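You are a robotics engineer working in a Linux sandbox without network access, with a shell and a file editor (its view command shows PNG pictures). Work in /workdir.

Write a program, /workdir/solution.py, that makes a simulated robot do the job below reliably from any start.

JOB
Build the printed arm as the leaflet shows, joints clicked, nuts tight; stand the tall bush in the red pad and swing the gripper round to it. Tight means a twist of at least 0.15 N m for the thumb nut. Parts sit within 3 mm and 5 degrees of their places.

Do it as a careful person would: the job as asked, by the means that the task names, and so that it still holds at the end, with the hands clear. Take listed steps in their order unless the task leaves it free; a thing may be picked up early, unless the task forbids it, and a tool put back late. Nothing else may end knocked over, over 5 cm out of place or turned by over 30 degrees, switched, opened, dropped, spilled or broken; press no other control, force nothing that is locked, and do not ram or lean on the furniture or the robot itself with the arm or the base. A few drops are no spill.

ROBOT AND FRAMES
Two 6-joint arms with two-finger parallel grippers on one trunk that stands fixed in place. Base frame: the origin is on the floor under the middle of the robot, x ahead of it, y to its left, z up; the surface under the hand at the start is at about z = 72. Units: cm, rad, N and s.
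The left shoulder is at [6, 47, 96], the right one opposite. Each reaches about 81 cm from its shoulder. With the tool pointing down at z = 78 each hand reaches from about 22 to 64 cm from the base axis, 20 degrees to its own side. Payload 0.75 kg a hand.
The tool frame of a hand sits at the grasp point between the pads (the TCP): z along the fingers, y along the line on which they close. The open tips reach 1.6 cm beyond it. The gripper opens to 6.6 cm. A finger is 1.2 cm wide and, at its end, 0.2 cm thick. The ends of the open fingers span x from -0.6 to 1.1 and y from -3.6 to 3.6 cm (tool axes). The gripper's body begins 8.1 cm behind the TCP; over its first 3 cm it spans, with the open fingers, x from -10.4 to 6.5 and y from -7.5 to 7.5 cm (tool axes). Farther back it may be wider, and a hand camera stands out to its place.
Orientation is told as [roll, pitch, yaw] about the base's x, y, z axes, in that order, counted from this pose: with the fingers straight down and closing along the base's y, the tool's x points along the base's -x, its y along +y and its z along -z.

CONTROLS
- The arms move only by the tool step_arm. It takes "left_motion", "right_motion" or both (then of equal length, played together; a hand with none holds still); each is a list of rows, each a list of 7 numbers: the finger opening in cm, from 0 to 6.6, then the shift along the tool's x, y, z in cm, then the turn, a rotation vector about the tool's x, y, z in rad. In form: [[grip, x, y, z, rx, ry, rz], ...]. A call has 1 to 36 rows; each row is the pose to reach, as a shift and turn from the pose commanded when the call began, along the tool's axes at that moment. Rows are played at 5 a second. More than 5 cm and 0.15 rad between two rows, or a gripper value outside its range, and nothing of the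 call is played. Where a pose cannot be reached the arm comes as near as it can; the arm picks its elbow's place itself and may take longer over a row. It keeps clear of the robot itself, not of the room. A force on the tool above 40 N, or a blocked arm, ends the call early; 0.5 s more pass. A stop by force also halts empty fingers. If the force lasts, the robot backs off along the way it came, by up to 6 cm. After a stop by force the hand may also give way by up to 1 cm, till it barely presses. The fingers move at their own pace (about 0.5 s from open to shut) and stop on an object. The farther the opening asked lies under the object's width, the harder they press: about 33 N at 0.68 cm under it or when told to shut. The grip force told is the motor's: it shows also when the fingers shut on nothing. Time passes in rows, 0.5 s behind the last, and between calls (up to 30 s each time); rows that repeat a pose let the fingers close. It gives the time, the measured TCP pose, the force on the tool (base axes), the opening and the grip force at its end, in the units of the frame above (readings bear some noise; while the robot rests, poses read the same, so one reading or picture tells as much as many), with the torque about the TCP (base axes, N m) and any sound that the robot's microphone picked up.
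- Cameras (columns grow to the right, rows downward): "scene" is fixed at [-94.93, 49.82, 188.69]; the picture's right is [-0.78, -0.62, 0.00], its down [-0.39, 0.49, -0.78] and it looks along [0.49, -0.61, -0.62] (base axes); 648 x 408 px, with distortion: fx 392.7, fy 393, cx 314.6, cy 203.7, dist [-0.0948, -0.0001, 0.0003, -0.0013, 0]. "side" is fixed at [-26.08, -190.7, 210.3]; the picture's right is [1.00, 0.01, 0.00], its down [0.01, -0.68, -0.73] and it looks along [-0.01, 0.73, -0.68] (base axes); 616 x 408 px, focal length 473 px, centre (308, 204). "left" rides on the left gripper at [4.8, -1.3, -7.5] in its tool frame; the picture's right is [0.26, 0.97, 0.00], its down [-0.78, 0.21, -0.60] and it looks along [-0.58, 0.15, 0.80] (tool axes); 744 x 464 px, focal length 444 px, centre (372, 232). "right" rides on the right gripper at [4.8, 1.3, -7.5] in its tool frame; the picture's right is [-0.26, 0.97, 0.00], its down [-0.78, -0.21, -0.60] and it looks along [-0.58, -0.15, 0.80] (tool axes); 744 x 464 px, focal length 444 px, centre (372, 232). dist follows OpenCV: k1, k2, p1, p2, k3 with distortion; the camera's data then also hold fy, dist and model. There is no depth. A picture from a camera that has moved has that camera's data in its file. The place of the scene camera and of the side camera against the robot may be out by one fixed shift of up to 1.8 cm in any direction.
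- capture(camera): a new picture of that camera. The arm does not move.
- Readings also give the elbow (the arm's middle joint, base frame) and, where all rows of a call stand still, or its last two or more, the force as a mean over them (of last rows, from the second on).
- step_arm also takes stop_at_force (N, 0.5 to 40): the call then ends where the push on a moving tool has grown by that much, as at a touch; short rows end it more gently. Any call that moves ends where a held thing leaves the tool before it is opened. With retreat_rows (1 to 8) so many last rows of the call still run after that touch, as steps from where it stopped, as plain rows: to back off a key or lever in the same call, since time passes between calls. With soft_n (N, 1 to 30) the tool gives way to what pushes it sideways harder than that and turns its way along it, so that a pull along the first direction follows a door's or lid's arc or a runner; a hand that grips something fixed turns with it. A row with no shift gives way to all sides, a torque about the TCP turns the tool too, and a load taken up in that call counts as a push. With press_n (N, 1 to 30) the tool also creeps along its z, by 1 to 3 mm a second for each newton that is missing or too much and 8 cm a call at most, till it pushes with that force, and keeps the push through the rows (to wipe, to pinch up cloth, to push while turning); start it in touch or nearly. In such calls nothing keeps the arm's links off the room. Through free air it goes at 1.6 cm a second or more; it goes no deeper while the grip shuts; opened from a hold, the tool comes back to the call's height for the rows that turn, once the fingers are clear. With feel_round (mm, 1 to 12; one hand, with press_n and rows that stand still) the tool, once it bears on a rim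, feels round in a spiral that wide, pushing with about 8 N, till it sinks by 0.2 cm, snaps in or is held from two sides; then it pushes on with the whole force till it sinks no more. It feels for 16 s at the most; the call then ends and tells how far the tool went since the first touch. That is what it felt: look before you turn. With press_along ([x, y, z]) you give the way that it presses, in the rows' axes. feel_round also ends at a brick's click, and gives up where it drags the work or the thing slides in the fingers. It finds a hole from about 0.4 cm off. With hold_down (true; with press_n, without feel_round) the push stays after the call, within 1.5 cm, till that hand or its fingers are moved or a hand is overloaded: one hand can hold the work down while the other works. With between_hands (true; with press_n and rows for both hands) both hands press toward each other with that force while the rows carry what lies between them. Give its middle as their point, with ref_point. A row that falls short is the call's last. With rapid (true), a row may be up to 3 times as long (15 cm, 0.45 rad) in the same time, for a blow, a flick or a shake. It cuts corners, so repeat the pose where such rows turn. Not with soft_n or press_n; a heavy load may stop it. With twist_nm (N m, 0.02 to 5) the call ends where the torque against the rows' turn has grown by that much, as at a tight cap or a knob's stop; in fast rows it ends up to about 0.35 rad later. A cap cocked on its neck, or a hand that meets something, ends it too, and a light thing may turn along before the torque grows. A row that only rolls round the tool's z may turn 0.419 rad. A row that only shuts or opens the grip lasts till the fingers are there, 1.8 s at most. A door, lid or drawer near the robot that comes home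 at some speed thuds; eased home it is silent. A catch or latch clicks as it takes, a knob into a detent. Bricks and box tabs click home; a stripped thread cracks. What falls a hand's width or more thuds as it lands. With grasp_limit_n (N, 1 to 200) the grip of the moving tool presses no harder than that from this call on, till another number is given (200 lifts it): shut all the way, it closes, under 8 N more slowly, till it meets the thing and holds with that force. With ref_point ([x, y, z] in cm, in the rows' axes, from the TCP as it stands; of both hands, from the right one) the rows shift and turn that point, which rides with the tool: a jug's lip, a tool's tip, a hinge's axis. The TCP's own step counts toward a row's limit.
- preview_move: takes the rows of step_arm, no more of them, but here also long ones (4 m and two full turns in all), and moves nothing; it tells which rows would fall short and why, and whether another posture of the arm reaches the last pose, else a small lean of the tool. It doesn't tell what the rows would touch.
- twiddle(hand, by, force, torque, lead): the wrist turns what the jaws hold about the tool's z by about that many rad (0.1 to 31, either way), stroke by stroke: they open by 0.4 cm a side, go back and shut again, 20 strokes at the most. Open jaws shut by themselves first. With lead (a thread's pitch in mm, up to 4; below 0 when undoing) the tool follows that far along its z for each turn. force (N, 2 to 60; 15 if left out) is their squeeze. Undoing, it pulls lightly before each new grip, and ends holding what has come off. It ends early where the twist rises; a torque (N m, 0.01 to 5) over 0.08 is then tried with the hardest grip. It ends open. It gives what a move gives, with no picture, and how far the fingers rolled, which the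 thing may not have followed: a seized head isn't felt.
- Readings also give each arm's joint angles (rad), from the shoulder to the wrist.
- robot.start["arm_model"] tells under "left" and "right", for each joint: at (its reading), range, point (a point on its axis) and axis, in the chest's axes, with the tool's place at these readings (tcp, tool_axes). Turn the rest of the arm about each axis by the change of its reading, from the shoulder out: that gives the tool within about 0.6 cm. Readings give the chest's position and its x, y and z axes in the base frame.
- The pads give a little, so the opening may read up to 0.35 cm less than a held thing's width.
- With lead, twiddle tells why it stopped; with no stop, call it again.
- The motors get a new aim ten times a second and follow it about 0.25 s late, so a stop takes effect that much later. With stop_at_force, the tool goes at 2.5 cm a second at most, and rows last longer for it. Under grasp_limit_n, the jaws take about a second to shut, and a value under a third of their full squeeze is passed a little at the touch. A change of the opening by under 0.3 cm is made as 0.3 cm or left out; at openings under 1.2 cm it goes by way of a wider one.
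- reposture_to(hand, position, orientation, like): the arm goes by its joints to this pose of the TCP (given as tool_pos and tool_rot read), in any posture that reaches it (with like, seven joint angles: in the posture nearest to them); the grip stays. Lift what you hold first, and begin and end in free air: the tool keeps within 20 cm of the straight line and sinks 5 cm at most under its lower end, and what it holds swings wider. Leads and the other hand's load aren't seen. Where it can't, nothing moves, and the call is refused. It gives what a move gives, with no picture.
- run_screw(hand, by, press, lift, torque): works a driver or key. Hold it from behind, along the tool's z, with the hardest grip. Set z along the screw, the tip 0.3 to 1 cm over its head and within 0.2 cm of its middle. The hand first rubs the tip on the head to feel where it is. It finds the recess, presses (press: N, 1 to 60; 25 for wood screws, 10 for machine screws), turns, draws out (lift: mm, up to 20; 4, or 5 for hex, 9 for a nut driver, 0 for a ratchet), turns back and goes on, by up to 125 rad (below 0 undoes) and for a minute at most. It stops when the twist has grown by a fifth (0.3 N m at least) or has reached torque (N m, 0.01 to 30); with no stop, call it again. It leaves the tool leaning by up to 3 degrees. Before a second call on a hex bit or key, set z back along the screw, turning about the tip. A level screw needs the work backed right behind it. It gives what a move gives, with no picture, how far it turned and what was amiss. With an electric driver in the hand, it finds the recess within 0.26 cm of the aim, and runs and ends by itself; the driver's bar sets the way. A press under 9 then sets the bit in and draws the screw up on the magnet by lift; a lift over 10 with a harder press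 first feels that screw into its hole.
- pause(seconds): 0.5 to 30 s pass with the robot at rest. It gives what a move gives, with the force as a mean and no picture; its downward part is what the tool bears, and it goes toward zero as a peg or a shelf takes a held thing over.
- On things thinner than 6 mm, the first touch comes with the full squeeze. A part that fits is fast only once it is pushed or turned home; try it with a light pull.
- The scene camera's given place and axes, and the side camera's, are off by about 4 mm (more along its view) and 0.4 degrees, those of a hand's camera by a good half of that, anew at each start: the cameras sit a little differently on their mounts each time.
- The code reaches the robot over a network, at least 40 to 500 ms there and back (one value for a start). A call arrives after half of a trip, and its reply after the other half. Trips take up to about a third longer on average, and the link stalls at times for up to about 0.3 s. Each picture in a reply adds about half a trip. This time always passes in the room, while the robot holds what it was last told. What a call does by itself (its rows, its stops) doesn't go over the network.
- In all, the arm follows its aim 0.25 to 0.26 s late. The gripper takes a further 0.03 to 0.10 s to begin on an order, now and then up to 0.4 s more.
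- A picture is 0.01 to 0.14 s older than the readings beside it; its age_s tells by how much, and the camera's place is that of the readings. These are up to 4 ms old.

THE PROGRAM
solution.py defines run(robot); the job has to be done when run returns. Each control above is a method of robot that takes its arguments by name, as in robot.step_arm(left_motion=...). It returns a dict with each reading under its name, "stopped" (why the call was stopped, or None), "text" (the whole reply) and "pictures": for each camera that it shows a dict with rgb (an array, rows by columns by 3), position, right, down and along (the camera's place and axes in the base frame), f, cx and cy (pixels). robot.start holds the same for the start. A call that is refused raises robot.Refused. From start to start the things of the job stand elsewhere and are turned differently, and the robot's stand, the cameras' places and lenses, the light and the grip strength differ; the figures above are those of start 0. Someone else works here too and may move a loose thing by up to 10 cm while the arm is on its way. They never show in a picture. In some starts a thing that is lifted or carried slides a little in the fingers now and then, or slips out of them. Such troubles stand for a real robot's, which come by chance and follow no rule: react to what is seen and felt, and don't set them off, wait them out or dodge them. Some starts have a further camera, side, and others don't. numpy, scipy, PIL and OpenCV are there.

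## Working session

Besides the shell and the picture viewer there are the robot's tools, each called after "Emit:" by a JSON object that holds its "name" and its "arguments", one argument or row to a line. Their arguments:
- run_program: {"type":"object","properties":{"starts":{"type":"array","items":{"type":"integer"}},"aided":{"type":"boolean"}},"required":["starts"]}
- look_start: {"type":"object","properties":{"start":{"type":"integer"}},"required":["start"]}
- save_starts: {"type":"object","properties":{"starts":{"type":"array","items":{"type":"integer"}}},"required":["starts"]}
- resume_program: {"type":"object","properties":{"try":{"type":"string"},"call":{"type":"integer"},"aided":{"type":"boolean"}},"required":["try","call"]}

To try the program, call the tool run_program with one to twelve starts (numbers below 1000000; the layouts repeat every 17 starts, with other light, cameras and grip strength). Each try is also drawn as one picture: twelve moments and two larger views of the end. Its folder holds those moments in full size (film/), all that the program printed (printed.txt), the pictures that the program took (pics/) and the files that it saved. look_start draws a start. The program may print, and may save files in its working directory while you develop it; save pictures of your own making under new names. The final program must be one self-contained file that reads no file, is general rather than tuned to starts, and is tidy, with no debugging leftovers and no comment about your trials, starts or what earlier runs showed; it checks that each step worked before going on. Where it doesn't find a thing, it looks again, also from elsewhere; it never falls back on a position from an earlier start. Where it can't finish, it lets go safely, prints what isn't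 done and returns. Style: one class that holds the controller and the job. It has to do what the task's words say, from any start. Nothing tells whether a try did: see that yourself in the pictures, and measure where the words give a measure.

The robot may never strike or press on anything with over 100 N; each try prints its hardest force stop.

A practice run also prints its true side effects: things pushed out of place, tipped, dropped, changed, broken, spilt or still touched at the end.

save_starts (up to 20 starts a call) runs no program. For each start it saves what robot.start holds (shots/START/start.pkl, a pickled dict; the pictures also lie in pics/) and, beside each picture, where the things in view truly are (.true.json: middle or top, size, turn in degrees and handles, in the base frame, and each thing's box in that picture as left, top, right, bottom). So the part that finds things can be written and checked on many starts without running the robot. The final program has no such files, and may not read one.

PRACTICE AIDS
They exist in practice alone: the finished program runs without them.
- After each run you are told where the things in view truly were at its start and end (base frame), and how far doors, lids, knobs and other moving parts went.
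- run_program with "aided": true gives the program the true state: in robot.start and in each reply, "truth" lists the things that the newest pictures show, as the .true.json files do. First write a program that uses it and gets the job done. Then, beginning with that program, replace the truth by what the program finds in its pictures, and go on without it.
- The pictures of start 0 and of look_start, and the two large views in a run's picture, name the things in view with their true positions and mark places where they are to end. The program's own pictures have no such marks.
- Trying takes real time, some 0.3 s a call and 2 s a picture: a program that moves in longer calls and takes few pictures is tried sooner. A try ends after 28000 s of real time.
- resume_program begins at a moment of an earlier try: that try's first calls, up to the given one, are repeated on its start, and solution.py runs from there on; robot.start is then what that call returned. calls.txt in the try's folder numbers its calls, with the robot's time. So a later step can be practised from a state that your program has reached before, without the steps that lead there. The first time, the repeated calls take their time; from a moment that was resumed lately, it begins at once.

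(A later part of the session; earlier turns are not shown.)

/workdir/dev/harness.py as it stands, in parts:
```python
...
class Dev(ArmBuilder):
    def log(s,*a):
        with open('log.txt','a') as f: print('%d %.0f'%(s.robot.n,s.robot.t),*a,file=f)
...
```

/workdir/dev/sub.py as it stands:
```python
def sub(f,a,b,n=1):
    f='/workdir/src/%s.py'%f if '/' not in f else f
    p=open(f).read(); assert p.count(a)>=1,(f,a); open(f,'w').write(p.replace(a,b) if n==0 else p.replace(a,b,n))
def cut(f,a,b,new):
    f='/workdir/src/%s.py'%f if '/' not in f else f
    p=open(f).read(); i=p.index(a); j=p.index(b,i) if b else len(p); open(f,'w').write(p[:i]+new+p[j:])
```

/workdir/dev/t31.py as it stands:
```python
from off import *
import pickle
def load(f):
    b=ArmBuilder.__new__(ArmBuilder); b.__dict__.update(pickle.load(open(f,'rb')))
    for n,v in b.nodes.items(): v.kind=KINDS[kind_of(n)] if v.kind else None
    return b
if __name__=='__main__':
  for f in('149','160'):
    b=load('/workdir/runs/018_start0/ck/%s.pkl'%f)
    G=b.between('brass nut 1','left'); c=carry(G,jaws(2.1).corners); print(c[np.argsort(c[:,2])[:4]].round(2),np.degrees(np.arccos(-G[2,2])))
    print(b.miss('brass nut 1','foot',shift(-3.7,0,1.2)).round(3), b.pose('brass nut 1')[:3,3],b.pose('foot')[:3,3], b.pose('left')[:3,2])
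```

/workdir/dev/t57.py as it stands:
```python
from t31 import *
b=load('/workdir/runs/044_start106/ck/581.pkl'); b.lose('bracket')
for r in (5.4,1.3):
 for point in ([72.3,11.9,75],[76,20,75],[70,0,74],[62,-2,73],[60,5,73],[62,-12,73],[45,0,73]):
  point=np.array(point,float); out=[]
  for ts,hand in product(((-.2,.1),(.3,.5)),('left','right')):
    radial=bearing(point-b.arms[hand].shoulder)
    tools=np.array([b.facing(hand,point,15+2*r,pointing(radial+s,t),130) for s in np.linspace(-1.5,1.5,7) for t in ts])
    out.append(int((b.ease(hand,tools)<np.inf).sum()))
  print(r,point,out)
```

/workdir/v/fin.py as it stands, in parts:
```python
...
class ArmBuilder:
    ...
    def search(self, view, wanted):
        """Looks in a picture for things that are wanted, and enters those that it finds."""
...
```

```bash
cd /workdir && sed -n 110,360p src/p2.py; sed -n 1,150p src/p3.py
```

```text
def parked(hand):
    side = 1 if hand == "left" else -1
    return shift(36, 30 * side, 104) @ pointing(-0.5 * side, 0.35)


@lru_cache(maxsize=None)
def jaws(opening):
    both = [np.array([1, side, 1]) for side in (1, -1)]
    lines = [(*(np.add(line, Y * opening / 2) * mirror), -Z) for line in JAW_LINES for mirror in both]
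    return solid(hulls=[np.add(hull, Y * opening / 2) * mirror for hull in JAW_HULLS for mirror in both], marks=lines)


@lru_cache(maxsize=None)
def palm(hand):
    side = 1.3 if hand == "right" else -1.3
    bracket = [(x, y, z) for x, z in ((-9, -9.4), (-10.6, -11.8), (-6, -15), (-2, -14.6), (-2, -12)) for y in (-3, 3)]
    return solid(hulls=[block((-2.4, 2.4), (-7.5, 7.5), (-10.4, -7.9)), block((-3.2, 3.2), (-3.2, 3.2), (-20, -10)),
                        block((2.4, 6.5), (side - 1.2, side + 1.2), (-9.5, -7.2)), bracket])


# ------------------------------------------------------------------ the things

ON_TABLE = np.array([1.5, 1.5, 0.02, 0.003, 0.003, 0.3])
GOOD = 0.3
FRONT = turn(X * PI / 2)
PAD = (7.13, -11.71)


def pegs(level):
    return [(disc(-0.9, 0, 0.5), level, level + 1.13), (disc(1.0, 0, 0.35), level, level + 1.13)]


def link(root, end, x, y, peg):
    return solid([(rounded((0, 0, root), (x, y, end)), 0, 1.2), (disc(x, y, 0.49, 0.31), 1.2, peg)],
                 [(disc(0, 0, 0.525, 0.33), level, side) for level, side in ((1.2, 1), (0, -1))])


def bracket_walls():
    spans = [((1.9, 3.1), (-2.6, -2.0), 5.4), ((1.9, 3.1), (-1.44, 2.6), 5.4),
             ((2.55, 3.1), (-2.0, -1.44), 5.4), ((1.9, 2.55), (-2.0, -1.44), 3.6)]
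    return [(box(*sorted(np.multiply(xs, side)), *ys), 0, top) for xs, ys, top in spans for side in (1, -1)]


def kind(body, colours, count=1, rest=HERE, round_=False, sighted=0.95, filled=0.85, bare=0.85, score=0.48):
    """A sort of thing: its colour (or points for each of its colours), how it stands on the table,
    and the least shares and score with which it is recognised."""
    if isinstance(colours, str):
        inner = np.concatenate([0.65 * piece + 0.35 * piece.mean(0) for piece in body.pieces if np.ptp(piece, axis=0).min() > 0.9])
        colours = {colours: thin(inner, 24)}
    colours = {colour: np.array(points, float) for colour, points in colours.items()}
    return Record(body=body, colours=colours, spot=next(iter(colours.values())).mean(0), step=np.clip(body.radius / 20, 0.25, 1.0),
                  count=count, rest=rest, round=round_, sighted=sighted, filled=filled, bare=bare, score=score)


@lru_cache(maxsize=None)
def rests_of(kind_):
    """All poses in which a thing can lie on the table, the usual one first."""
    sort = KINDS[kind_]
    pieces, planes, rests = sort.body.pieces, ConvexHull(sort.body.corners).equations, [sort.rest]
    middle = np.average([piece.mean(0) for piece in pieces], 0, [ConvexHull(piece).volume for piece in pieces])
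    for plane in planes[np.argsort(planes[:, 3] + planes[:, :3] @ middle)[::-1]]:
        pose = shift(z=-plane[3])
        pose[:3, :3] = Rotation.align_vectors([-Z], [plane[:3]])[0].as_matrix()
        x, y, height = carry(pose, middle)
        ring = carry(inverse(pose), np.c_[disc(x, y, 0.12 * height), np.zeros(20)])
        unlike = [norm((rest - pose)[2, 2 * sort.round:3]) > 0.45 for rest in rests]
        if all(unlike) and np.max(ring @ planes[:, :3].T + planes[:, 3]) < 0.02:
            rests.append(pose)
    return rests


def amended(record, **changes):
    return Record(**{**vars(record), **changes})


def kind_of(name):
    return name.rstrip(" 12")


CORNERS = list(product((-7.5, 4.6), (-2.8, 2.8)))
NUT = solid([(disc(0, 0, 1.07), 0.4, 1.4), (disc(0, 0, 0.8), 0, 0.4)], [(disc(0, 0, 0.32), 1.4, 1), (disc(0, 0, 0.32), 0, -1)])
KINDS = {
    "stand": kind(solid(
        [(box(-9, 6, -3.85, 3.85), -1.53, -1), (box(-9, 6, -3.85, 3.85), -11.95, -11.43),
         (disc(*PAD, 1.9), -11.6, -11.17), (rounded((*PAD, 2.2), (4.67, -3.18, 1.24)), -11.95, -11.6),
         (disc(0, 0, 1.72), -8.9, -4.35)],
        [(disc(*PAD, 1.165), -11.17, 1)] + [(disc(x, y, 0.41), -0.95, 1) for x, y in CORNERS],
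        [(disc(0, 0, 1.85), -4.35, -1.53)] + [(disc(x, y, 0.8), -11.43, -1.53) for x, y in CORNERS]),
        {"red": np.c_[disc(*PAD, 1.55)[::2], np.full(10, -11.17)],
         "metal": [(6.3, -8.7, -11.6), (5.6, -6, -11.6), *block((-6, -2, 3), (-2, 2), [-1])]},
        rest=shift(z=11.95), sighted=0.6, bare=0.55, score=0.45),
    "hub": kind(solid(
        [(rounded((3.7, 0, 1), (0, 0, 2.3), (-3.7, 0, 1), (0, -1e-4, 2.3)), -0.82, 0.1),
         (disc(3.7, 0, 0.25), 0.1, 2.2), (disc(-3.7, 0, 0.25), 0.1, 2.2), (disc(0, -1.75, 0.25), 0.1, 0.97)]),
        {"metal": block((-2, 2), (-0.5, 0.5), [0])}, score=0.35),
    "leaflet": kind(solid(
        hulls=[block((-18.8, 18.8), (0, 18.7), [0]) + block((-18.8, 18.8), [13], [26.6])],
        marks=[((-18.8, 0, 0), (18.8, 0, 0), -Y)] + [((x, 0, 0), (x, 6.5, 13.3), -Y) for x in (-18.8, 18.8)]),
        {"table": block(np.linspace(-16, 16, 9), [-1], [0]), "grey": block(np.linspace(-17.5, 17.5, 11), [0.3], [0.6])},
        sighted=0.15, bare=0.7, score=0.65),
    "foot": kind(solid(
        [(box(-4.85, 4.85, -2.26, 2.26, 1.3), 0, 1.2), *pegs(1.2)],
        [(hole, level, side) for hole in (disc(3.7, 0, 0.335), disc(-3.7, 0, 0.335), disc(0, -1.75, 0.3))
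         for level, side in ((1.2, 1), (0, -1))]), "cream"),
    "column": kind(solid(
        [(box(-1.9, 1.9, -1.2, 1.2), 0, 8), *pegs(8)], [(disc(-0.9, 0, 0.53), 0, -1), (disc(1, 0, 0.38), 0, -1)]), "cream"),
    "bracket": kind(solid(
        [(box(-1.9, 1.9, -2.6, 2.6), 0, 1.76), *bracket_walls(),
         (disc(2.5, 0.42, 0.25), 5.4, 7.25), (disc(-2.5, 0.42, 0.25), 5.4, 7.25)],
        [(disc(-0.9, -0.57, 0.53), 0, -1), (disc(1, -0.57, 0.38), 0, -1)]), "cream", score=0.43),
    "motor": kind(solid(
        [(disc(0, 0, 1.85), -2.85, 0, FRONT), (disc(0, 0, 1.72), -6.83, -2.85, FRONT),
         (box(-2.5, 2.5, 0.1, 1.85), 0, 0.5, FRONT), (box(-1.85, 1.85, -1.8, 0.1), 0, 0.5, FRONT),
         (disc(0, 0, 0.79), 0.5, 1.49, FRONT), (disc(0, 0, 0.49, 0.31), 1.49, 2.58, FRONT)]),
        {"brass": block((-0.3, 0.3), [-1.2], [0.3]), "metal": block((-1, 1), (1, 3.5, 6), [0])},
        rest=shift(z=1.88) @ turn(-0.025 * X), filled=0.65, score=0.4),
    "clamp": kind(solid(
        [(box(-3.4, 3.4, -1.09, 1.09, 0.6), 0, 1)],
        [(disc(x, 0, 0.365), level, side) for x in (2.5, -2.5) for level, side in ((1, 1), (0, -1))]), "blue"),
    "brass nut": kind(NUT, "brass", 2, round_=True, score=0.45),
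    "black nut": kind(NUT, "black", 2, round_=True, score=0.42),
    "upper arm": kind(link(2.0, 1.4, 9.5, -2, 3.12), "cream"),
    "forearm": kind(link(1.5, 1.2, 2.5, -12.2, 2.2), "cream"),
    "cap": kind(solid([(disc(0, 0, 1.2), 0, 1.32)], [(disc(0, 0, 0.525), 0, -1)]), "blue", round_=True),
    "body": kind(solid(
        [(rounded((0, 0, 1.2), (-2.5, -1.4, 0.39), (-2.5, -2.6, 0.39), (2.5, -2.6, 0.39), (2.5, -1.4, 0.39)), 0, 1.2),
         (disc(2.1, -2, 0.39, 0.2), 1.2, 2.22), (disc(-2.1, -2, 0.39, 0.2), 1.2, 2.22)],
        [(disc(0, 0, 0.525, 0.33), level, side) for level, side in ((1.2, 1), (0, -1))]), "orange"),
    "finger": kind(solid(
        [(rounded((0, 0, 0.79), (-0.2, -6.24, 0.15), (0.2, -6.24, 0.15)), 0, 1.2)],
        [(disc(0, 0, 0.43, 0.235), level, side) for level, side in ((1.2, 1), (0, -1))]), "black", 2),
    "bush": kind(solid([(disc(0, 0, 1.055), 0, 3.58)], [(disc(0, 0, 0.615), 3.58, 1)]), "grey", round_=True),
}
HUB_START, HUB_RANGE = turn(0.262 * Z), 1.31

# Where a thing can be gripped: x, y, the height of the fingertips' lowest corner, the direction in
# which the jaws close (None: any), the width, a cost, and a turn of the whole grip about the y axis.
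HANDLES = {
    "foot": [(0, 0, 0.25, PI / 2, 4.52, 0), (-0.9, 0, 1.4, None, 1.0, 2)],
    "column": [(0, 0, 5.6, PI / 2, 2.4, 0), (0, 0, 5.6, 0, 3.8, 0.2), (-0.9, 0, 8.2, None, 1.0, 3), (1.0, 0, 8.2, None, 0.7, 4),
               (0, 0, 3.4, 0, 3.8, 3), (0, 0, 3.4, PI / 2, 2.4, 3), (1.1, 0, 6.9, PI / 2, 2.4, 4), (-1.1, 0, 6.9, PI / 2, 2.4, 4)],
    "bracket": [(0, 0, 0.3, PI / 2, 5.2, 0), (2.5, 0, 3.6, 0, 1.2, 2), (-2.5, 0, 3.6, 0, 1.2, 2),
                (2.5, 0.42, 5.9, None, 0.5, 4), (-2.5, 0.42, 5.9, None, 0.5, 4)],
    "motor": [(0, 1.9, -0.9, 0, 3.7, 3, n * PI / 4) for n in range(8)] + [(0, y, -0.9, 0, 3.44, 3, a) for y in (3.45, 3.9) for a in (-0.3, 0, 0.3)]
    + [(0, 6.1, -0.9, 0, 3.44, 0, a) for a in (-1.57, -1.3, 1.3, 1.57)],
    "clamp": [(0, 0, 0.18, PI / 2, 2.18, 0)] + [(x, 0, low, PI / 2, 2.18, 4) for x in (-2.4, 2.4) for low in (0.18, 0.6)],
    "brass nut": [(0, 0, 0.4, None, 2.14, 0)],
    "black nut": [(0, 0, 0.4, None, 2.14, 0)],
    "upper arm": [(0, 0, 0.2, 1.363, 4.0, 0), (9.5, -2, 1.6, None, 0.9, 4), (5.7, -1.2, 0.25, 1.363, 3.3, 4)],
    "forearm": [(0, 0, 0.45, 0.202, 3.0, 0), (1.25, -6.1, 0.25, 0.202, 2.7, 4)],
    "cap": [(0, 0, 0.45, None, 2.4, 0)],
    "body": [(0, -0.9, 0.45, PI / 2, 4.2, 0), (0, -2, 0.3, 0, 5.78, 3)],
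    "finger": [(0, 0, 0.45, 0, 1.58, 0), (0, -2.6, 0.25, 0, 1.05, 4),
               (-0.6, -1.6, -0.35, 0, 1.2, 4, PI / 2), (0.6, -1.6, -0.35, 0, 1.2, 4, -PI / 2)],
    "bush": [(0, 0, 1.8, None, 2.11, 0)],
}

# The leaflet's steps: a part, what it goes on, its seat there, how far above the seat it comes free,
# the hardest push that it gets (over FIRM if it clicks home), and the heights and directions in which it is slid over sharp ledges.
STEPS = [Record(kind=kind_, parent=parent, seat=seat, free=free, push=push, ledges=ledges) for kind_, parent, seat, free, push, *ledges in [
    ("foot", "hub", shift(0, 0, 0.2), 2.15, 10),
    ("brass nut", "foot", shift(3.7, 0, 1.2), 1.15, 5),
    ("brass nut", "foot", shift(-3.7, 0, 1.2), 1.15, 5),
    ("column", "foot", shift(0, 0, 1.2), 1.3, 28),
    ("bracket", "column", shift(0, 0.57, 8), 1.3, 28),
    ("motor", "bracket", shift(0, -1.47, 3.6), 3.7, 10, (3.6, X), (1.7, -Y)),
    ("clamp", "bracket", shift(0, 0.42, 5.45), 1.95, 10),
    ("black nut", "bracket", shift(2.5, 0.42, 6.45), 0.95, 5),
    ("black nut", "bracket", shift(-2.5, 0.42, 6.45), 0.95, 5),
    ("upper arm", "motor", shift(0, -1.5, 0) @ FRONT, 1.2, 25),
    ("forearm", "upper arm", shift(9.5, -2, 1.2), 2.1, 22),
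    ("cap", "upper arm", shift(9.5, -2, 2.4), 0.9, 22),
    ("body", "forearm", shift(2.5, -12.2, 1.2), 1.2, 22),
    ("finger", "body", shift(2.1, -2, 1.2), 1.2, 19),
    ("finger", "body", shift(-2.1, -2, 1.2), 1.2, 22),
    ("bush", "stand", shift(*PAD, -11.6), 0.45, 2),
]]
FIRM = 10
PINCH = np.array([0.34, 0, 1.1])


def pinching(point, azimuth, tilt, roll=0.0, low=0.45):
    """The tool's pose for a grip in which the fingertips' lowest corner is so far above a point."""
    return shift(*point) @ shift(z=low + 0.5 * (np.cos(tilt) + np.sin(tilt))) @ pointing(azimuth, tilt, roll) @ shift(*-PINCH)


def grasps_at(kind_, handle, bearings=18, tilts=(0, 10, 20, 28, 35, 42, 48, 55, 62, 70, 80)):
    """The ways to hold a thing by a handle, each with the tool's pose in the thing's frame."""
    body, (x, y, low, closing, width, cost, *rolled) = KINDS[kind_].body, handle
    azimuths = np.arange(bearings) * 2 * PI / bearings if closing is None else (closing + PI / 2, closing - PI / 2)
    ways = list(product(azimuths, np.radians(tilts), (0, PI)))
    poses = turn(sum(rolled) * Y) @ np.array([pinching((x, y, 0), *way, low) for way in ways])
    clear = gaps(jaws(round(width + 0.3, 1)), poses, body, 0.1) > 0.06
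    clear &= np.minimum(gaps(palm("left"), poses, body, 0.7), gaps(palm("right"), poses, body, 0.7)) > 0.6
    opening = min(OPEN, width + 1.4)
    lowest = carry(KINDS[kind_].rest @ poses, np.r_[jaws(opening).corners, palm("left").corners])[..., 2].min(1)
    return [Record(pose=pose, entry=pose, width=width, cost=cost, tilt=tilt, roll=roll, opening=opening, from_table=height > 0.05)
            for pose, (_, tilt, roll), good, height in zip(poses, ways, clear, lowest) if good]


@lru_cache(maxsize=None)
def grasps_of(kind_):
    """The usual ways to hold a thing; the last are from below."""
    _, y, _, closing, width, *_ = HANDLES[kind_][0]
    top = KINDS[kind_].body.pieces[0][:, 2].max()
    below = [(0, y, low - top, closing and PI - closing, width, 5, PI) for low in (0.2, 0.65) if kind_ not in ("column", "motor")]
    return [grasp for handle in HANDLES[kind_] + below for grasp in grasps_at(kind_, handle)]


@lru_cache(maxsize=None)
def far_grasps(kind_):
    """Finely graded ways to take a thing by a round handle; jaws that enter off centre draw it over as they shut."""
    return [amended(grasp, entry=grasp.pose @ shift(y=side * (OPEN - grasp.opening) / 2), opening=OPEN if side else grasp.opening)
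            for handle in HANDLES[kind_] if handle[3] is None
            for grasp in grasps_at(kind_, handle, 120, np.arange(40, 63, 1.5)) for side in (-1, 0, 1)]


def apart(lefts, rights):
    """For each pair of grasps of the left and of the right hand, the room that the two have to spare."""
    room = np.full((len(lefts), len(rights)), np.inf)
    for (n, left), (width, opening) in product(enumerate(lefts), {(right.width, right.opening) for right in rights}):
        alike = [m for m, right in enumerate(rights) if right.width == width]
        poses = inverse(left.pose) @ np.array([rights[m].pose for m in alike])
        pairs = [(jaws(opening), jaws(left.opening), 0.25), (jaws(width), jaws(left.width), 0.25), (palm("right"), palm("left"), 3),
                 (jaws(opening), palm("left"), 1.5), (palm("right"), jaws(left.opening), 1.5)]
        room[n, alike] = np.min([gaps(first, poses, second, least + 1) - least for first, second, least in pairs], 0)
    return room


def twins(kind_):
    """The turns after which a thing looks the same."""
    count = 18 if KINDS[kind_].round else 2 if kind_ == "clamp" else 1
    return [turn(2 * PI * n / count * Z) for n in range(count)]


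NAMES = [f"{name} {n + 1}" if sort.count > 1 else name for name, sort in KINDS.items() for n in range(sort.count)]
# The spots on the table that the left camera surveys, with the hand's azimuth and tilt; the right mirrors them.
SURVEY = [(44, 3, 0.3, 0.1), (33, 8, 0, -0.1), (26, 5, 0, -0.25), (33, 26, 0, -0.1), (28, 36, 0, -0.2),
          (48, 28, 0, 0), (50, 16, 0, 0.05), (60, 14, 0.6, 0.15)]
APPROACH, HOVER, REGRASP = 6.0, 2.0, 3.0
THREAD, PITCH, TWIST, LEAN, DRAG, NUT_OPENING = 0.62, 0.08, 0.13, 25.0, 0.35, 3.0
def costs_of(ways):
    return {key: way.cost for key, way in ways.items()}


def ranked(costs, hand):
    """The numbers of a hand's grasps, the cheapest first."""
    return np.array(sorted((n for owner, n in costs if owner == hand), key=lambda n: costs[hand, n]), int)


def merged(*tables):
    """The cheapest way of several tables for each hand and grasp that has one."""
    entries = sorted((entry for table in tables for entry in table.items()), key=lambda entry: -entry[1].cost)
    return {key: way for key, way in entries if way.cost < np.inf}


def cheapest(costs, ways):
    """The least sum of a grasp's cost and of its way's, and that hand and grasp."""
    return min(((cost + ways[key].cost, key) for key, cost in costs.items() if key in ways), default=(np.inf, None))


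class Setback(Exception):
    """A step went wrong in a way that another try may mend."""


class ArmBuilder:
    """The controller and the job.

    A node is a hand, a camera or a thing. Each but a hand has a pose in its parent's frame, and
    each has six places in the filter's state for the twist by which that pose is corrected.
    """

    def __init__(self, robot):
        self.robot, self.task = robot, None
        self.state, self.doubt = np.zeros(0), np.zeros((0, 0))
        self.nodes, self.arms, self.sounds, self.failures = {}, {}, set(), Counter()
        self.rests = {name: [KINDS[kind_of(name)].rest] for name in NAMES}
        for hand, side in (("left", -1), ("right", 1)):
            shoulder = np.add(robot.start["chest position"], [6, -47 * side, 0])
            read, picture = tool_reading(robot.start, hand), robot.start["pictures"][hand]
            mount = inverse(read) @ frame(picture["right"], picture["down"], picture["along"], picture["position"])
            joints = backward(shoulder, read, joint_reading(robot.start, hand))
            self.arms[hand] = Record(shoulder=shoulder, mount=mount, joints=joints, aim=forward(shoulder, joints + DROOP),
                                     rest=DROOP, way=np.zeros(6),
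                                     grip=OPEN, width=0.0, opening=robot.start[hand + "_grip_width"], errors=self.widen(ARM_ERRORS),
                                     view=view_of(picture), calibrated=False)
            self.add(hand, None, HERE, WANDER)
            self.add(hand + " camera", hand, mount, MOUNT)

    # -------------------------------------------------------------- the estimate

    def widen(self, sigmas):
        self.state = np.r_[self.state, np.zeros(len(sigmas))]
        self.doubt = block_diag(self.doubt, np.diag(np.square(sigmas)))
        return slice(len(self.state) - len(sigmas), len(self.state))

    def add(self, name, parent, local, sigmas, kind=None):
        self.nodes[name] = Record(parent=parent, local=local, slot=self.widen(sigmas), kind=kind, score=0.0, lost=False)

    def things(self):
        return [name for name, node in self.nodes.items() if node.kind and not node.lost]

    def root(self, name):
        return name if self.nodes[name].parent in (None, "table") else self.root(self.nodes[name].parent)

    def bend(self, hand, joints):
        """By how much the joints truly stand off their readings."""
        arm = self.arms[hand]
        errors = self.state[arm.errors]
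        return errors[:6] + errors[6:] * levers(arm.shoulder, joints)

    def joints(self, hand):
        return self.arms[hand].joints + self.bend(hand, self.arms[hand].joints)

    def pose(self, name):
        if name == "table":
            return shift(z=TABLE)
        node = self.nodes[name]
        base = self.pose(node.parent) if node.parent else forward(self.arms[name].shoulder, self.joints(name))
        return base @ node.local @ pose_of(self.state[node.slot])

    def rates(self, name):
        """The twist of a node in the base frame for a change of each place of the state."""
        if name == "table":
            return np.zeros((6, len(self.state)))
        node = self.nodes[name]
        rates = self.rates(node.parent or "table")
        rates[:, node.slot] = adjoint(self.pose(name))
        if not node.parent:
            arm = self.arms[name]
            columns = jacobian(arm.shoulder, self.joints(name))
            rates[:, arm.errors] = np.c_[columns, columns * levers(arm.shoulder, arm.joints)]
        return rates

    def between(self, base, name):
        return inverse(self.pose(base)) @ self.pose(name)

    def link(self, base, name):
        """Like rates, for a node's pose against another's, in its own axes."""
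        return adjoint(inverse(self.pose(name))) @ (self.rates(name) - self.rates(base))

    def doubt_between(self, base, name):
        link = self.link(base, name)
        return link @ self.doubt @ link.T

    def learn(self, base, name, pose, info, pull=0.0):
        """Takes in that a node lies at about this pose in another's frame."""
        before = self.state.copy()
        for _ in range(3):
            link, miss = self.link(base, name), twist_of(inverse(pose) @ self.between(base, name))
            gain = self.doubt @ link.T @ inverse(np.eye(6) + info @ link @ self.doubt @ link.T)
            self.state = before + gain @ (pull - info @ (miss + link @ (before - self.state)))
            if norm(miss[:3]) < 0.3 and norm(miss[3:]) < 0.02:
                break
        self.doubt -= gain @ info @ link @ self.doubt
        self.doubt = (self.doubt + self.doubt.T) / 2

    def loosen(self, name, sigmas, about=HERE):
        """Takes in that a node may have shifted and turned, along and about the axes of a frame in it."""
        slot, axes = self.nodes[name].slot, adjoint(about)
        self.doubt[slot, slot] += axes * np.square(sigmas) @ axes.T

    def skid(self, name, amount):
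        """Takes in that a thing may have slid and turned on the table."""
        pose = self.pose(name)
        self.loosen(name, ON_TABLE * [amount, amount, 1, 1, 1, amount], inverse(pose) @ shift(*pose[:3, 3]))

    def lose(self, name):
        """Takes in that a thing has fallen, and may lie anywhere on any side."""
        self.attach(name, "table")
        self.nodes[name].lost, self.rests[name] = True, rests_of(kind_of(name))

    def attach(self, name, parent):
        """From now on a thing moves with another parent."""
        node, link, local = self.nodes[name], self.link(parent, name), self.between(parent, name)
        self.doubt[node.slot] = link @ self.doubt
        self.doubt[:, node.slot] = self.doubt @ link.T
        node.parent, node.local, self.state[node.slot] = parent, local, 0

    def put(self, name, parent, local, sigmas):
        """Starts a thing's estimate anew."""
        node = self.nodes[name]
        node.parent, node.local, node.lost = parent, local, False
        self.state[node.slot] = self.doubt[node.slot] = self.doubt[:, node.slot] = 0
        self.loosen(name, sigmas)

    def moved(self, hand, read, like):
        """Takes in a new reading of a tool's pose; what the model of the arm misses changes as it travels."""
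        arm, slot = self.arms[hand], self.nodes[hand].slot
        joints = backward(arm.shoulder, read, like)
        kept = np.exp(-norm((joints - arm.joints) * TRAVEL))
```

```bash
cd /workdir && sed -n 262,279p src/p6.py; cd dev; sed -i 's/for ts,hand in product(((-.2,.1),(.3,.5)),/for (R,*ts),hand in product(((15,-.2,.1),(15,.3,.5),(26,.25,.4)),/; s/15+2\*r/R+2*r/' t57.py; python t57.py
```

```text
            grip.cost += 6 / max(0.01, self.room(hand, backward(self.arms[hand].shoulder, grip.tool)[None], others, 4.0, enough=4)[0])
        grip = min(grips, key=lambda grip: grip.cost, default=None)
        if grip and grip.cost < 10:
            self.take_column(grip)
            return grip

    def tighten(self, task):
        """Turns a nut down till two strokes running meet the twist of a tight nut, or well past its seat."""
        name, node = task.name, self.nodes[task.name]
        hand, tilt, azimuths = self.strokes_for(name, (self.pose(task.parent) @ task.seat)[:3, 3])
        arm, astray, free, firm, beyond, misses = self.arms[hand], True, [], 0, 0.0, 0
        task.hand, task.eyes = hand, [hand]
        self.put(name, task.parent, task.seat @ shift(z=self.miss(task)[2]), [0.02, 0.02, 0.05, 0.01, 0.01, 0.01])

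        def poses():
            return [pinching(self.pose(name)[:3, 3], azimuth, tilt) for azimuth in azimuths]

        def off():
5.4 [72.3 11.9 75. ] [0, 0, 2, 0, 4, 0]
5.4 [76. 20. 75.] [0, 0, 3, 0, 4, 0]
5.4 [70.  0. 74.] [0, 0, 0, 0, 2, 2]
5.4 [62. -2. 73.] [0, 0, 0, 2, 5, 6]
5.4 [60.  5. 73.] [0, 0, 4, 0, 7, 5]
5.4 [ 62. -12.  73.] [0, 2, 0, 7, 1, 8]
5.4 [45.  0. 73.] [4, 5, 9, 10, 10, 10]
1.3 [72.3 11.9 75. ] [0, 0, 1, 0, 2, 0]
1.3 [76. 20. 75.] [0, 0, 1, 0, 3, 0]
1.3 [70.  0. 74.] [0, 0, 0, 0, 0, 0]
1.3 [62. -2. 73.] [0, 0, 0, 0, 1, 5]
1.3 [60.  5. 73.] [0, 0, 0, 0, 7, 1]
1.3 [ 62. -12.  73.] [0, 0, 0, 4, 0, 8]
1.3 [45.  0. 73.] [0, 0, 6, 6, 10, 10]
```

```bash
cd /workdir/dev && python - <<'E'
from sub import *
sub('p2','''APPROACH, HOVER, REGRASP = 6.0, 2.0, 3.0
THREAD, PITCH, TWIST, LEAN, DRAG, NUT_OPENING = 0.62, 0.08, 0.13, 25.0, 0.35, 3.0
''','''APPROACH = 6.0      # how far before a thing the hand stops to look
HOVER = 2.0         # how far above where it comes free a carried thing stops
REGRASP = 3.0       # the cost of changing the grip on a thing
THREAD = 0.62       # how far above its seat a nut rests on the thread
PITCH = 0.08
TWIST = 0.13        # the rise of a stroke's mean twist, in N m, when the nut has begun to bite
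LEAN = 25.0         # the torque, in N cm, that keeps the hub on its stop while a nut is turned
DRAG = 0.35         # how far a nut may carry the hand off before a stroke ends
NUT_OPENING = 3.0


# ------------------------------------------------------------------ ways and their costs

''')
E
cd /workdir; grep -n "TWIST\|LEAN" src/p6.py | head; grep -h -E "end \[" runs/044_start105/log.txt | tail -12 | cut -c1-160;  grep -h -E "end \[" runs/044_start107/log.txt | sed -n 8,24p | cut -c1-160
```

```text
285:        lean = 0 if helper else LEAN
302:                hard = carried < 0 or carried and helper or staged and np.mean(twists) > np.mean(free) + TWIST
1784 2560   end [-0.09 -0.01 -0.08  0.04] slid [-2.  1. -0.] [-0.2  0.   1.6  0.1  1.7 -0.4] 
1808 2588   end [0.09 0.09 0.19 0.27] slid [-1.1  0.2  0.3] [-0.3  0.1  0.8  0.2  1.5 -0.4] 
1829 2616   end [0.21 0.12 0.1  0.26] slid [-2.4 -0.7 -0.3] [-0.3  0.1  0.7  0.1  1.5 -0.4] 
1848 2640   end [0.19 0.02 0.11 0.21] slid [-2.2  0.1  0.3] [-0.3  0.1  0.5  0.1  1.5 -0.4] 
1868 2665   end [0.12 0.08 0.05 0.09] slid [-1.3  1.3  0.4] [-0.3  0.1  0.3  0.2  1.5 -0.5] 
1887 2687   end [ 0.    0.19 -0.09  0.28] slid [-2.   0.5  0.5] [-0.3  0.1  0.2  0.2  1.5 -0.5] 
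1896 2699   end [ 0.14  0.18 -0.02  0.24] slid [-0.3  1.4 -0.3] [-0.4  0.2  0.3  0.1  1.5 -0.5] 
1905 2710   end [0.12 0.25 0.03 0.28] slid [-1.1  0.1 -0.2] [-0.5  0.2  0.4  0.1  1.3 -0.5] 
1914 2722   end [0.17 0.12 0.13 0.01] slid [-0.5  1.1  0.3] [-0.5  0.2  0.4  0.1  1.3 -0.5] 
1923 2733   end [0.09 0.1  0.02 0.27] slid [-0.2 -0.6 -0.2] [-0.6  0.2  0.3  0.1  1.2 -0.5] 
1932 2745   end [0.09 0.21 0.05 0.27] slid [ 0.5  0.2 -0.4] [-0.6  0.2  0.3  0.   1.1 -0.5] 
1941 2757   end [-0.05  0.19  0.05  0.26] slid [-0.5  0.7 -0.7] [-0.6  0.2  0.3  0.   1.1 -0.6] 
229 472   end [-0.19] slid [ 1.3 -0.4  0.2] [ 0.2 -0.3  4.5 -0.6  0.9 -0.2] 
234 482   end [-0.19] slid [ 0.7 -0.9 -0. ] [ 0.3 -0.3  4.2 -0.7  1.1 -0.3] 
238 490   end [-0.21] slid [ 1.4 -0.   0.2] [ 0.3 -0.3  4.  -0.7  1.1 -0.3] 
242 499   end [-0.19] slid [ 0.8 -0.1 -0. ] [ 0.3 -0.3  3.9 -0.7  1.1 -0.3] 
246 508   end [-0.21] slid [ 0.1  0.6 -0.2] [ 0.3 -0.3  3.7 -0.7  1.1 -0.3] 
251 518   end [-0.21] slid [ 1.2 -0.7 -0.2] [ 0.3 -0.4  3.4 -0.8  1.2 -0.4] 
255 526   end [-0.22] slid [ 0.8  0.4 -0.2] [ 0.3 -0.4  3.3 -0.8  1.2 -0.4] 
259 535   end [-0.16] slid [ 1.5 -0.8 -0.1] [ 0.3 -0.4  3.1 -0.8  1.2 -0.4] 
263 544   end [-0.23] slid [ 0.5 -0.4  0.1] [ 0.3 -0.4  2.9 -0.8  1.2 -0.4] 
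268 553   end [-0.19] slid [ 0.7 -0.4 -0.1] [ 0.3 -0.4  2.6 -0.8  1.2 -0.4] 
272 562   end [-0.19] slid [ 0.2  0.4 -0.1] [ 0.3 -0.4  2.5 -0.8  1.2 -0.4] 
276 571   end [-0.22] slid [-0.2  1.  -0. ] [ 0.3 -0.4  2.3 -0.8  1.2 -0.4] 
280 580   end [-0.16] slid [ 0.9 -0.2  0.2] [ 0.3 -0.4  2.1 -0.8  1.2 -0.4] 
285 589   end [-0.14] slid [ 0.2 -0.9 -0. ] [ 0.3 -0.4  1.8 -0.9  1.2 -0.5] 
292 602   end [-0.22 -0.13 -0.25 -0.27] slid [ 1.2  0.1 -0. ] [ 0.3 -0.4  1.7 -0.9  1.2 -0.5] 
301 617   end [-0.12 -0.17 -0.22 -0.23] slid [ 0.8  0.5 -0.6] [ 0.3 -0.4  1.4 -0.9  1.2 -0.5] 
310 632   end [ 0.04 -0.17 -0.21 -0.16] slid [ 2.2  1.  -0.4] [ 0.3 -0.4  1.2 -0.9  1.3 -0.5] 
```

```bash
cd /workdir; ls runs/044_start105 | head -20; awk '$1>=1700 && $1<=1960' runs/044_start105/log.txt | grep -v adv | cut -c1-150 | tail -42
```

```text
calls.txt
ck
film
film.png
fits.txt
leads.txt
log.txt
ov
pics
printed.txt
solution.py
1701 2451   end [-0.05] slid [-1.7  1.2 -0.1] [-0.1  0.   2.4  0.1  1.7 -0.3] 
1702 2454   back 5.4 firm 0 [-0.1  0.   2.3  0.1  1.7 -0.3] [52.8, -1.9, 100.7] y-29.0 t0
1717 2472   end [-0.06] slid [-0.  -1.4  0.6] [-0.1  0.   2.3  0.1  1.7 -0.4] 
1718 2475   back 5.5 firm 0 [-0.1  0.   2.1  0.1  1.7 -0.4] [52.8, -1.9, 100.7] y-100.0 t0
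1733 2493   end [-0.2] slid [-1.4 -0.3 -0.2] [-0.2  0.   2.1  0.1  1.7 -0.4] 
1734 2496   back 4.1 firm 0 [-0.2  0.   1.9  0.1  1.7 -0.4] [52.8, -1.9, 100.7] y-172.0 t0
1749 2514   end [-0.09] slid [-1.3  2.2 -0.2] [-0.2  0.   1.9  0.1  1.7 -0.4] 
1750 2517   back 6.3 firm 0 [-0.2  0.   1.8  0.1  1.7 -0.4] [52.8, -1.9, 100.6] y113.0 t0
1764 2535   end [-0.12] slid [-1.9  1.   0.1] [-0.2  0.   1.8  0.1  1.7 -0.4] 
1765 2537   back 6.0 firm 0 [-0.2  0.   1.6  0.1  1.7 -0.4] [52.8, -1.9, 100.6] y42.0 t0
1784 2560   end [-0.09 -0.01 -0.08  0.04] slid [-2.  1. -0.] [-0.2  0.   1.6  0.1  1.7 -0.4] 
1786 2563   back 4.8 firm 0 [-0.2  0.   1.4  0.1  1.7 -0.4] [52.8, -1.9, 100.6] y-29.0 t0
1801 2580   back 1.1 firm 0 [-0.2  0.   1.4  0.1  1.7 -0.4] [52.8, -1.9, 100.6] y-29.0 t0
1808 2588   end [0.09 0.09 0.19 0.27] slid [-1.1  0.2  0.3] [-0.3  0.1  0.8  0.2  1.5 -0.4] 
1810 2592   back 5.7 firm 0 [-0.3  0.1  0.7  0.2  1.5 -0.4] [52.8, -1.9, 100.6] y-85.0 t0
1829 2616   end [0.21 0.12 0.1  0.26] slid [-2.4 -0.7 -0.3] [-0.3  0.1  0.7  0.1  1.5 -0.4] 
1831 2619   back 5.4 firm 0 [-0.3  0.1  0.5  0.1  1.5 -0.4] [52.8, -1.9, 100.6] y-113.0 t0
1848 2640   end [0.19 0.02 0.11 0.21] slid [-2.2  0.1  0.3] [-0.3  0.1  0.5  0.1  1.5 -0.4] 
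1850 2644   back 4.7 firm 0 [-0.3  0.1  0.3  0.1  1.5 -0.4] [52.8, -1.9, 100.6] y-121.0 t0
1868 2665   end [0.12 0.08 0.05 0.09] slid [-1.3  1.3  0.4] [-0.3  0.1  0.3  0.2  1.5 -0.5] 
1870 2668   back 5.8 firm 0 [-0.3  0.1  0.2  0.2  1.5 -0.5] [52.8, -1.9, 100.6] y-139.0 t0
1887 2687   end [ 0.    0.19 -0.09  0.28] slid [-2.   0.5  0.5] [-0.3  0.1  0.2  0.2  1.5 -0.5] 
1889 2691   back 2.9 firm 0 [-0.3  0.1  0.   0.2  1.5 -0.5] [52.8, -1.9, 100.6] y-141.0 t0
1896 2699   end [ 0.14  0.18 -0.02  0.24] slid [-0.3  1.4 -0.3] [-0.4  0.2  0.3  0.1  1.5 -0.5] 
1898 2702   back 1.7 firm 0 [-0.4  0.2  0.1  0.1  1.5 -0.5] [52.8, -1.9, 100.6] y-140.0 t0
1905 2710   end [0.12 0.25 0.03 0.28] slid [-1.1  0.1 -0.2] [-0.5  0.2  0.4  0.1  1.3 -0.5] 
1907 2714   back 0.9 firm 0 [-0.5  0.2  0.2  0.1  1.3 -0.5] [52.9, -1.9, 100.6] y-123.0 t0
1914 2722   end [0.17 0.12 0.13 0.01] slid [-0.5  1.1  0.3] [-0.5  0.2  0.4  0.1  1.3 -0.5] 
1916 2726   back 1.0 firm 0 [-0.5  0.2  0.2  0.1  1.3 -0.5] [52.9, -1.9, 100.6] y-146.0 t0
1923 2733   end [0.09 0.1  0.02 0.27] slid [-0.2 -0.6 -0.2] [-0.6  0.2  0.3  0.1  1.2 -0.5] 
1925 2737   back 0.9 firm 0 [-0.6  0.2  0.2  0.1  1.2 -0.5] [52.9, -1.9, 100.6] y-165.0 t0
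1932 2745   end [0.09 0.21 0.05 0.27] slid [ 0.5  0.2 -0.4] [-0.6  0.2  0.3  0.   1.1 -0.5] 
1934 2749   back 0.8 firm 0 [-0.6  0.2  0.1  0.   1.1 -0.5] [52.9, -1.9, 100.6] y-160.0 t0
1941 2757   end [-0.05  0.19  0.05  0.26] slid [-0.5  0.7 -0.7] [-0.6  0.2  0.3  0.   1.1 -0.6] 
1946 2762   looked [-0.6  0.2  0.1  0.   1.1 -0.6] sd [0.1 0.1 0.4 0.2 0.2 0.5] hub -1.0 [52.9, -1.9, 100.6] y-177.0 t0
1946 2762 CHECKPOINT step 9 real 3318 cpu 196
1946 2762   plan  upper arm to motor 3.2 right w4.0 t0 r0
1960 2787   picked  open 3.88 inhand [-0.1 -0.1  0.2  0.3  0.  -0. ]
1960 2787 CHECKPOINT picked upper arm
```

```bash
cd /workdir; cat > dev/t62.py <<'E'
import re,glob,sys,numpy as np
for f in sorted(glob.glob('/workdir/runs/%s*/log.txt'%sys.argv[1])):
    seq=[];tw=None;y0=None;car=''
    for l in open(f):
        if ' strokes ' in l: seq=[];y0=None;hand=l.split()[3]
        m=re.search(r' end \[([^\]]*)\] slid \[([^\]]*)\]',l)
        if m: tw=np.mean([float(x) for x in m[1].split()]); n=len(m[1].split()); car='c' if np.hypot(*[float(x) for x in m[2].split()][:2])>3.5 else ''
        m=re.search(r' (back|looked) .*y(-?[\d.]+) t',l)
        if m and tw is not None:
            y=float(m[2])
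            if y0 is not None: seq.append('%+d(%+.2f%s)'%(((y0-y+90)%360-90),tw,car))
            y0=y;tw=None
            if m[1]=='looked': print(f[18:-8],hand[0],' '.join(seq[-7:]))
E
python dev/t62.py 044 | cut -c1-130
```

```text
start105 r +91(-0.11) +92(-0.10) +90(-0.16) +91(-0.14) +90(-0.13) +23(+0.08) +1(+0.04)
start105 l +72(-0.22) +73(-0.24) +74(-0.20) +68(-0.22) +53(-0.14) +7(-0.03) +1(-0.04)
start105 r +109(-0.06) +107(-0.12) +107(-0.13) +109(-0.06) +100(-0.05) +12(+0.12) +3(+0.08)
start105 r +2(+0.10) -1(+0.14) -17(+0.17) +23(+0.11) +19(+0.12) -5(+0.15) +17(+0.11)
start106 r +72(-0.12) +73(-0.14) +66(-0.10) +70(-0.12) +72(-0.05) +10(+0.06) +2(+0.04)
start106 l +87(-0.19) +72(-0.16c) +85(-0.17) +84(-0.19) +89(-0.15) +31(-0.01) +2(+0.03c)
start107 r +71(-0.21) +73(-0.19) +73(-0.20) +66(-0.20) +51(-0.06) +2(+0.06) +2(+0.04)
start107 l +112(-0.11) +111(-0.24) +104(-0.24) +111(-0.16) +99(-0.17) +21(-0.03c) +4(+0.01c)
start107 r +71(-0.30) +71(-0.28) +67(-0.30) +72(-0.30) +71(-0.17) +40(-0.05) +11(-0.02)
start107 l +90(-0.18) +91(-0.18) +91(-0.18) +90(-0.15) +88(-0.10) +66(+0.06) +25(+0.06)
start108 r +74(-0.14) +69(-0.18) +71(-0.19) +72(-0.15) +62(-0.13) +13(-0.03) +2(-0.02)
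start108 l +118(-0.14) +110(-0.20) +100(-0.20) +111(-0.17) +102(-0.19) +42(-0.03c) +0(+0.03c)
start108 r +74(-0.09) +69(-0.13) +74(-0.17) +71(-0.14) +72(-0.10) +42(+0.06) +5(+0.10)
start108 l +97(-0.30) +90(-0.11) +92(-0.01) +91(-0.12) +88(+0.00) +59(+0.11) +25(+0.08)
start109 r +55(-0.18) +54(-0.20) +50(-0.15) +56(-0.19) +34(-0.14) +12(+0.06) +2(+0.06)
start109 l +92(-0.13) +92(-0.12) +92(-0.18) +92(-0.18) +87(-0.13) +5(-0.00) +2(+0.01c)
start109 r +37(-0.22) +35(-0.23) +34(-0.11) +35(-0.17) +35(-0.12) +35(-0.01) +27(+0.11)
start109 l +53(-0.10) +53(-0.14) +53(-0.10) +53(-0.13) +34(-0.03) +38(+0.04) +26(+0.04)
start110 r +74(-0.13) +65(-0.12) +71(-0.13) +73(-0.14) +51(-0.03) +4(+0.05) +1(+0.10)
start110 l +117(-0.08) +110(-0.12) +108(-0.19) +109(-0.15) +108(-0.18) +18(+0.06) +2(-0.01)
start110 r +73(-0.08) +72(-0.12) +70(-0.18) +71(-0.10) +69(-0.01) +6(+0.08) +3(+0.06)
start110 l +91(-0.11) +92(-0.11) +91(-0.11) +90(-0.08) +88(-0.02) +59(+0.05) +25(+0.12)
start111 r +54(-0.20) +56(-0.13) +57(-0.15) +54(-0.14) +36(-0.07) +1(+0.02) +2(+0.00)
start111 l +87(-0.26) +91(-0.23) +90(-0.20) +90(-0.21) +90(-0.20) +65(-0.04) +0(+0.01c)
start111 r +55(-0.19) +54(-0.21) +54(-0.21) +53(-0.16) +51(-0.07) +24(+0.02) +2(+0.03)
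start111 l +36(+0.02) +26(+0.05) +14(+0.03) +22(+0.09) +6(+0.01) +12(+0.14) +10(+0.06)
start112 r +77(-0.18) +70(-0.16) +75(-0.12) +69(-0.14) +40(-0.03) +2(+0.03) +2(-0.02)
start112 l +116(-0.10) +110(-0.18) +104(-0.24) +111(-0.15) +110(-0.20) +19(+0.03) +11(-0.07c)
start112 r +71(-0.25) +72(-0.24) +66(-0.26) +71(-0.20) +71(-0.15) +51(+0.05) +4(-0.03)
start112 l +89(-0.14) +89(-0.10) +90(-0.11) +90(-0.12) +86(-0.02) +66(+0.08) +18(+0.08)
start113 r +54(-0.13) +53(-0.19) +53(-0.19) +55(-0.26) +59(-0.27) +49(-0.08) +10(+0.01)
start113 l +63(-0.26) +72(-0.26) +74(-0.19) +72(-0.26) +74(-0.20) +44(-0.07) +4(+0.04c)
start113 r +56(-0.21) +53(-0.23) +39(-0.16) +9(-0.16) +10(-0.16) +1(-0.05) +2(-0.01)
start113 l +70(-0.23) +72(-0.18) +72(-0.18) +66(-0.24) +57(-0.08) +54(+0.01) +28(+0.07)
start114 r +79(-0.11) +67(-0.11) +72(-0.14) +73(-0.14) +72(-0.08) +34(+0.02) +2(+0.03)
start114 l +106(-0.16) +115(-0.12) +110(-0.14) +104(-0.15) +83(-0.03) +0(+0.06c) +3(+0.06)
start114 r +73(-0.11) +73(-0.09) +71(-0.12) +72(-0.15) +70(-0.12) +32(+0.04) +2(+0.03)
start114 l +90(-0.14) +90(-0.14) +90(-0.16) +89(-0.06) +80(-0.05) +82(+0.09) +17(+0.09)
start115 r +75(-0.13) +73(-0.12) +72(-0.14) +74(-0.11) +69(-0.13) +23(+0.11) +4(+0.08)
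start115 l +117(-0.01) +102(-0.22) +110(-0.20) +110(-0.20) +102(-0.20) +10(+0.06) +11(-0.06c)
start115 r +71(-0.06) +68(-0.06) +6(+0.06) +2(+0.09) +2(+0.05) +1(+0.02) +2(-0.00)
start115 l +96(-0.23) +96(-0.17) +88(-0.05) +88(-0.12) +88(-0.09) +84(+0.06) +43(+0.12)
start116 r +90(-0.18) +91(-0.16) +90(-0.14) +93(-0.18) +91(-0.12) +22(+0.04) +1(+0.10)
start116 l +75(-0.17c) +74(-0.24) +75(-0.17) +73(-0.20) +74(-0.16) +54(-0.03) +1(+0.08)
start116 r +106(-0.13) +109(-0.13) +108(-0.15) +108(-0.15) +101(-0.06) +26(+0.12) +4(+0.02)
start116 r +73(-0.11) +70(-0.14) +72(-0.15) +69(-0.13) +67(-0.09) +52(+0.07) +33(+0.16)
```

```bash
cd /workdir; cat > dev/t63.py <<'E'
import re,glob,sys,numpy as np
for f in sorted(glob.glob('/workdir/runs/%s*/log.txt'%sys.argv[1])):
    seq=[];tw=None;y0=None;k=0
    for l in open(f):
        if ' strokes ' in l: seq=[];y0=None;hand=l.split()[3];k+=1
        m=re.search(r' end \[([^\]]*)\] slid \[([^\]]*)\] \[([^\]]*)\]',l)
        if m: tw=[int(round(100*float(x))) for x in m[1].split()]; h=m[3].split()[2]
        m=re.search(r' (back|looked) .*y(-?[\d.]+) t',l)
        if m and tw is not None:
            y=float(m[2])
            if y0 is not None and len(tw)>1: seq.append('%+d%s'%(((y0-y+90)%360-90),str(tw).replace(', ',' ')))
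            y0=y;tw=None
            if m[1]=='looked' and k in eval(sys.argv[2]): print(f[23:-8],k,hand[0],' '.join(seq[-5:]))
E
python dev/t63.py 044 "(3,4)" | cut -c1-170; python dev/t63.py 038 "(4,)" | cut -c1-170; grep -i -m3 -n "nut" runs/044_start105/printed.txt runs/044_start105/calls.txt | head
```

```text
105 3 r +107[3 -12 -15 -27 -14 -11] +109[-6 -6 4 -13 -12 -3] +100[-11 -15 -9 -20 13 15] +12[35 11 -2 9 17 4] +3[3 21 -11 6 7 21]
105 4 r -17[12 25 3 28] +23[17 12 13 1] +19[9 10 2 27] -5[9 21 5 27] +17[-5 19 5 26]
107 3 r +67[-28 -25 -30 -38] +72[-22 -28 -33 -35] +71[-9 -15 -18 -27] +40[-9 -4 -6 -2] +11[-9 -5 -7 12]
107 4 l +91[-19 -9 -20 -29 -14] +90[-13 -8 -18 -16 -18] +88[-10 -18 -14 -14 7] +66[-1 -6 6 7 22] +25[9 6 9 -9 15]
108 3 r +74[-11 -19 -20 -16] +71[-4 -19 -20 -14] +72[-6 -6 -12 -18] +42[12 4 -15 23] +5[13 -8 13 20]
108 4 l +92[21 -8 -12 3 -9] +91[-5 -9 -24 -13 -9] +88[1 -5 -2 6 0] +59[20 -5 -5 5 38] +25[3 14 4 -4 21]
109 3 r +34[-11 -12] +35[-18 -16] +35[-10 -14] +35[-9 6] +27[13 8]
109 4 l +53[-9 -13 -9] +53[-9 -16 -13] +34[-9 3 -2] +38[0 9 4] +26[16 6 -9]
110 3 r +70[-10 -13 -29 -20] +71[-8 -6 -16 -11] +69[-3 -8 1 6] +6[-1 -2 17 16] +3[17 -10 12 6]
110 4 l +91[0 -5 -16 -26 -6] +90[-9 -2 -7 -9 -13] +88[-9 -13 -5 2 14] +59[9 3 -4 -5 22] +25[15 14 10 0 20]
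111 3 r +54[-3 -22 -37] +53[-2 -19 -28] +51[3 -18 -6] +24[2 -10 15] +2[9 -9 8]
111 4 l +14[-4 10 2] +22[12 15 0] +6[0 9 -6] +12[19 3 19] +10[3 9 7]
112 3 r +66[-34 -16 -26 -27] +71[-15 -20 -19 -25] +71[4 -22 -20 -20] +51[-5 1 12 13] +4[1 0 -22 10]
112 4 l +90[-10 -6 -15 -6 -19] +90[-11 -10 -8 -22 -8] +86[3 -12 -8 -5 11] +66[10 1 6 14 8] +18[13 -3 6 1 22]
113 3 r +39[-14 -26 -7] +9[-25 1 -24] +10[-6 -26 -15] +1[9 -20 -5] +2[22 -19 -5]
113 4 l +72[-14 -17 -18 -23] +66[-14 -13 -43 -26] +57[12 -31 -16 3] +54[2 -9 -6 16] +28[14 2 -9 21]
114 3 r +71[-9 -9 -9 -20] +72[-12 -14 -13 -19] +70[-9 -9 -21 -10] +32[-4 -1 16 4] +2[12 -1 0 1]
114 4 l +90[-9 -17 -18 -16 -21] +89[8 -10 -17 -16 7] +80[1 4 -19 -15 4] +82[7 0 2 17 19] +17[3 18 13 7 3]
115 3 r +6[11 -7 6 14] +2[21 -5 7 13] +2[17 -9 6 5] +1[10 -5 1 0] +2[13 -10 -5 2]
115 4 l +88[-2 -5 -13 -2 -5] +88[-23 -1 -13 -12 -10] +88[8 -3 -21 -23 -8] +84[-1 -2 9 11 14] +43[13 20 -9 22 16]
116 3 r +108[1 -11 -18 -20 -27 -15] +108[0 -13 -11 -28 -19 -17] +101[-10 -16 -16 -17 -11 33] +26[25 3 0 3 21 19] +4[2 5 -8 -5 7 12]
116 4 r +72[-12 -17 -14 -18] +69[-13 -16 -11 -11] +67[-17 -15 -8 4] +52[6 7 4 12] +33[4 15 17 29]
12 4 l +89[4 2 -19 -20 -21] +89[7 -13 -18 -16 -23] +81[1 -5 -16 -10 6] +81[10 21 0 2 23] +11[2 24 -6 17 5]
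13 4 l +87[-14 -12 -16 -11 -17] +88[1 -7 -22 -20 -14] +84[5 -8 -12 -3 10] +55[5 12 10 -11 43] +12[-2 8 -6 18 8]
15 4 l +92[0 -16 -23 -25 -9] +94[-8 2 -19 -9 -3] +92[0 -9 -8 -17 5] +86[4 1 9 -2 14] +39[12 12 -15 14 1]
17 4 l +90[14 -15 -28 -23 -22] +90[-7 -8 -30 -30 -6] +87[-3 -6 -19 -10 -11] +83[10 -4 -15 7 15] +79[-5 -7 -4 3 12]
18 4 l +89[-5 -4 -23 -16 -11] +89[14 3 -24 -20 -7] +82[-6 -4 -10 4 6] +55[11 17 1 -5 21] +17[0 8 -3 11 19]
19 4 l +91[3 13 -10 -9 -3] +91[11 5 -3 -11 4] +88[-4 0 -2 -1 -1] +59[5 24 -16 6 31] +23[1 12 18 6 18]
21 4 l +89[-10 -5 -21 -14 -15] +90[3 -5 -16 -15 -12] +86[3 -4 -16 -16 3] +57[22 14 4 -12 16] +24[22 17 1 -7 12]
24 4 l +55[1 -14 -11] +54[-6 -9 5] +52[-5 -13 -10] +53[5 1 13] +32[-3 10 7]
26 4 l +52[-12 -12 -11] +47[-14 -13 -1] +47[10 14 27] +37[14 7 6] +11[10 21 -8]
```

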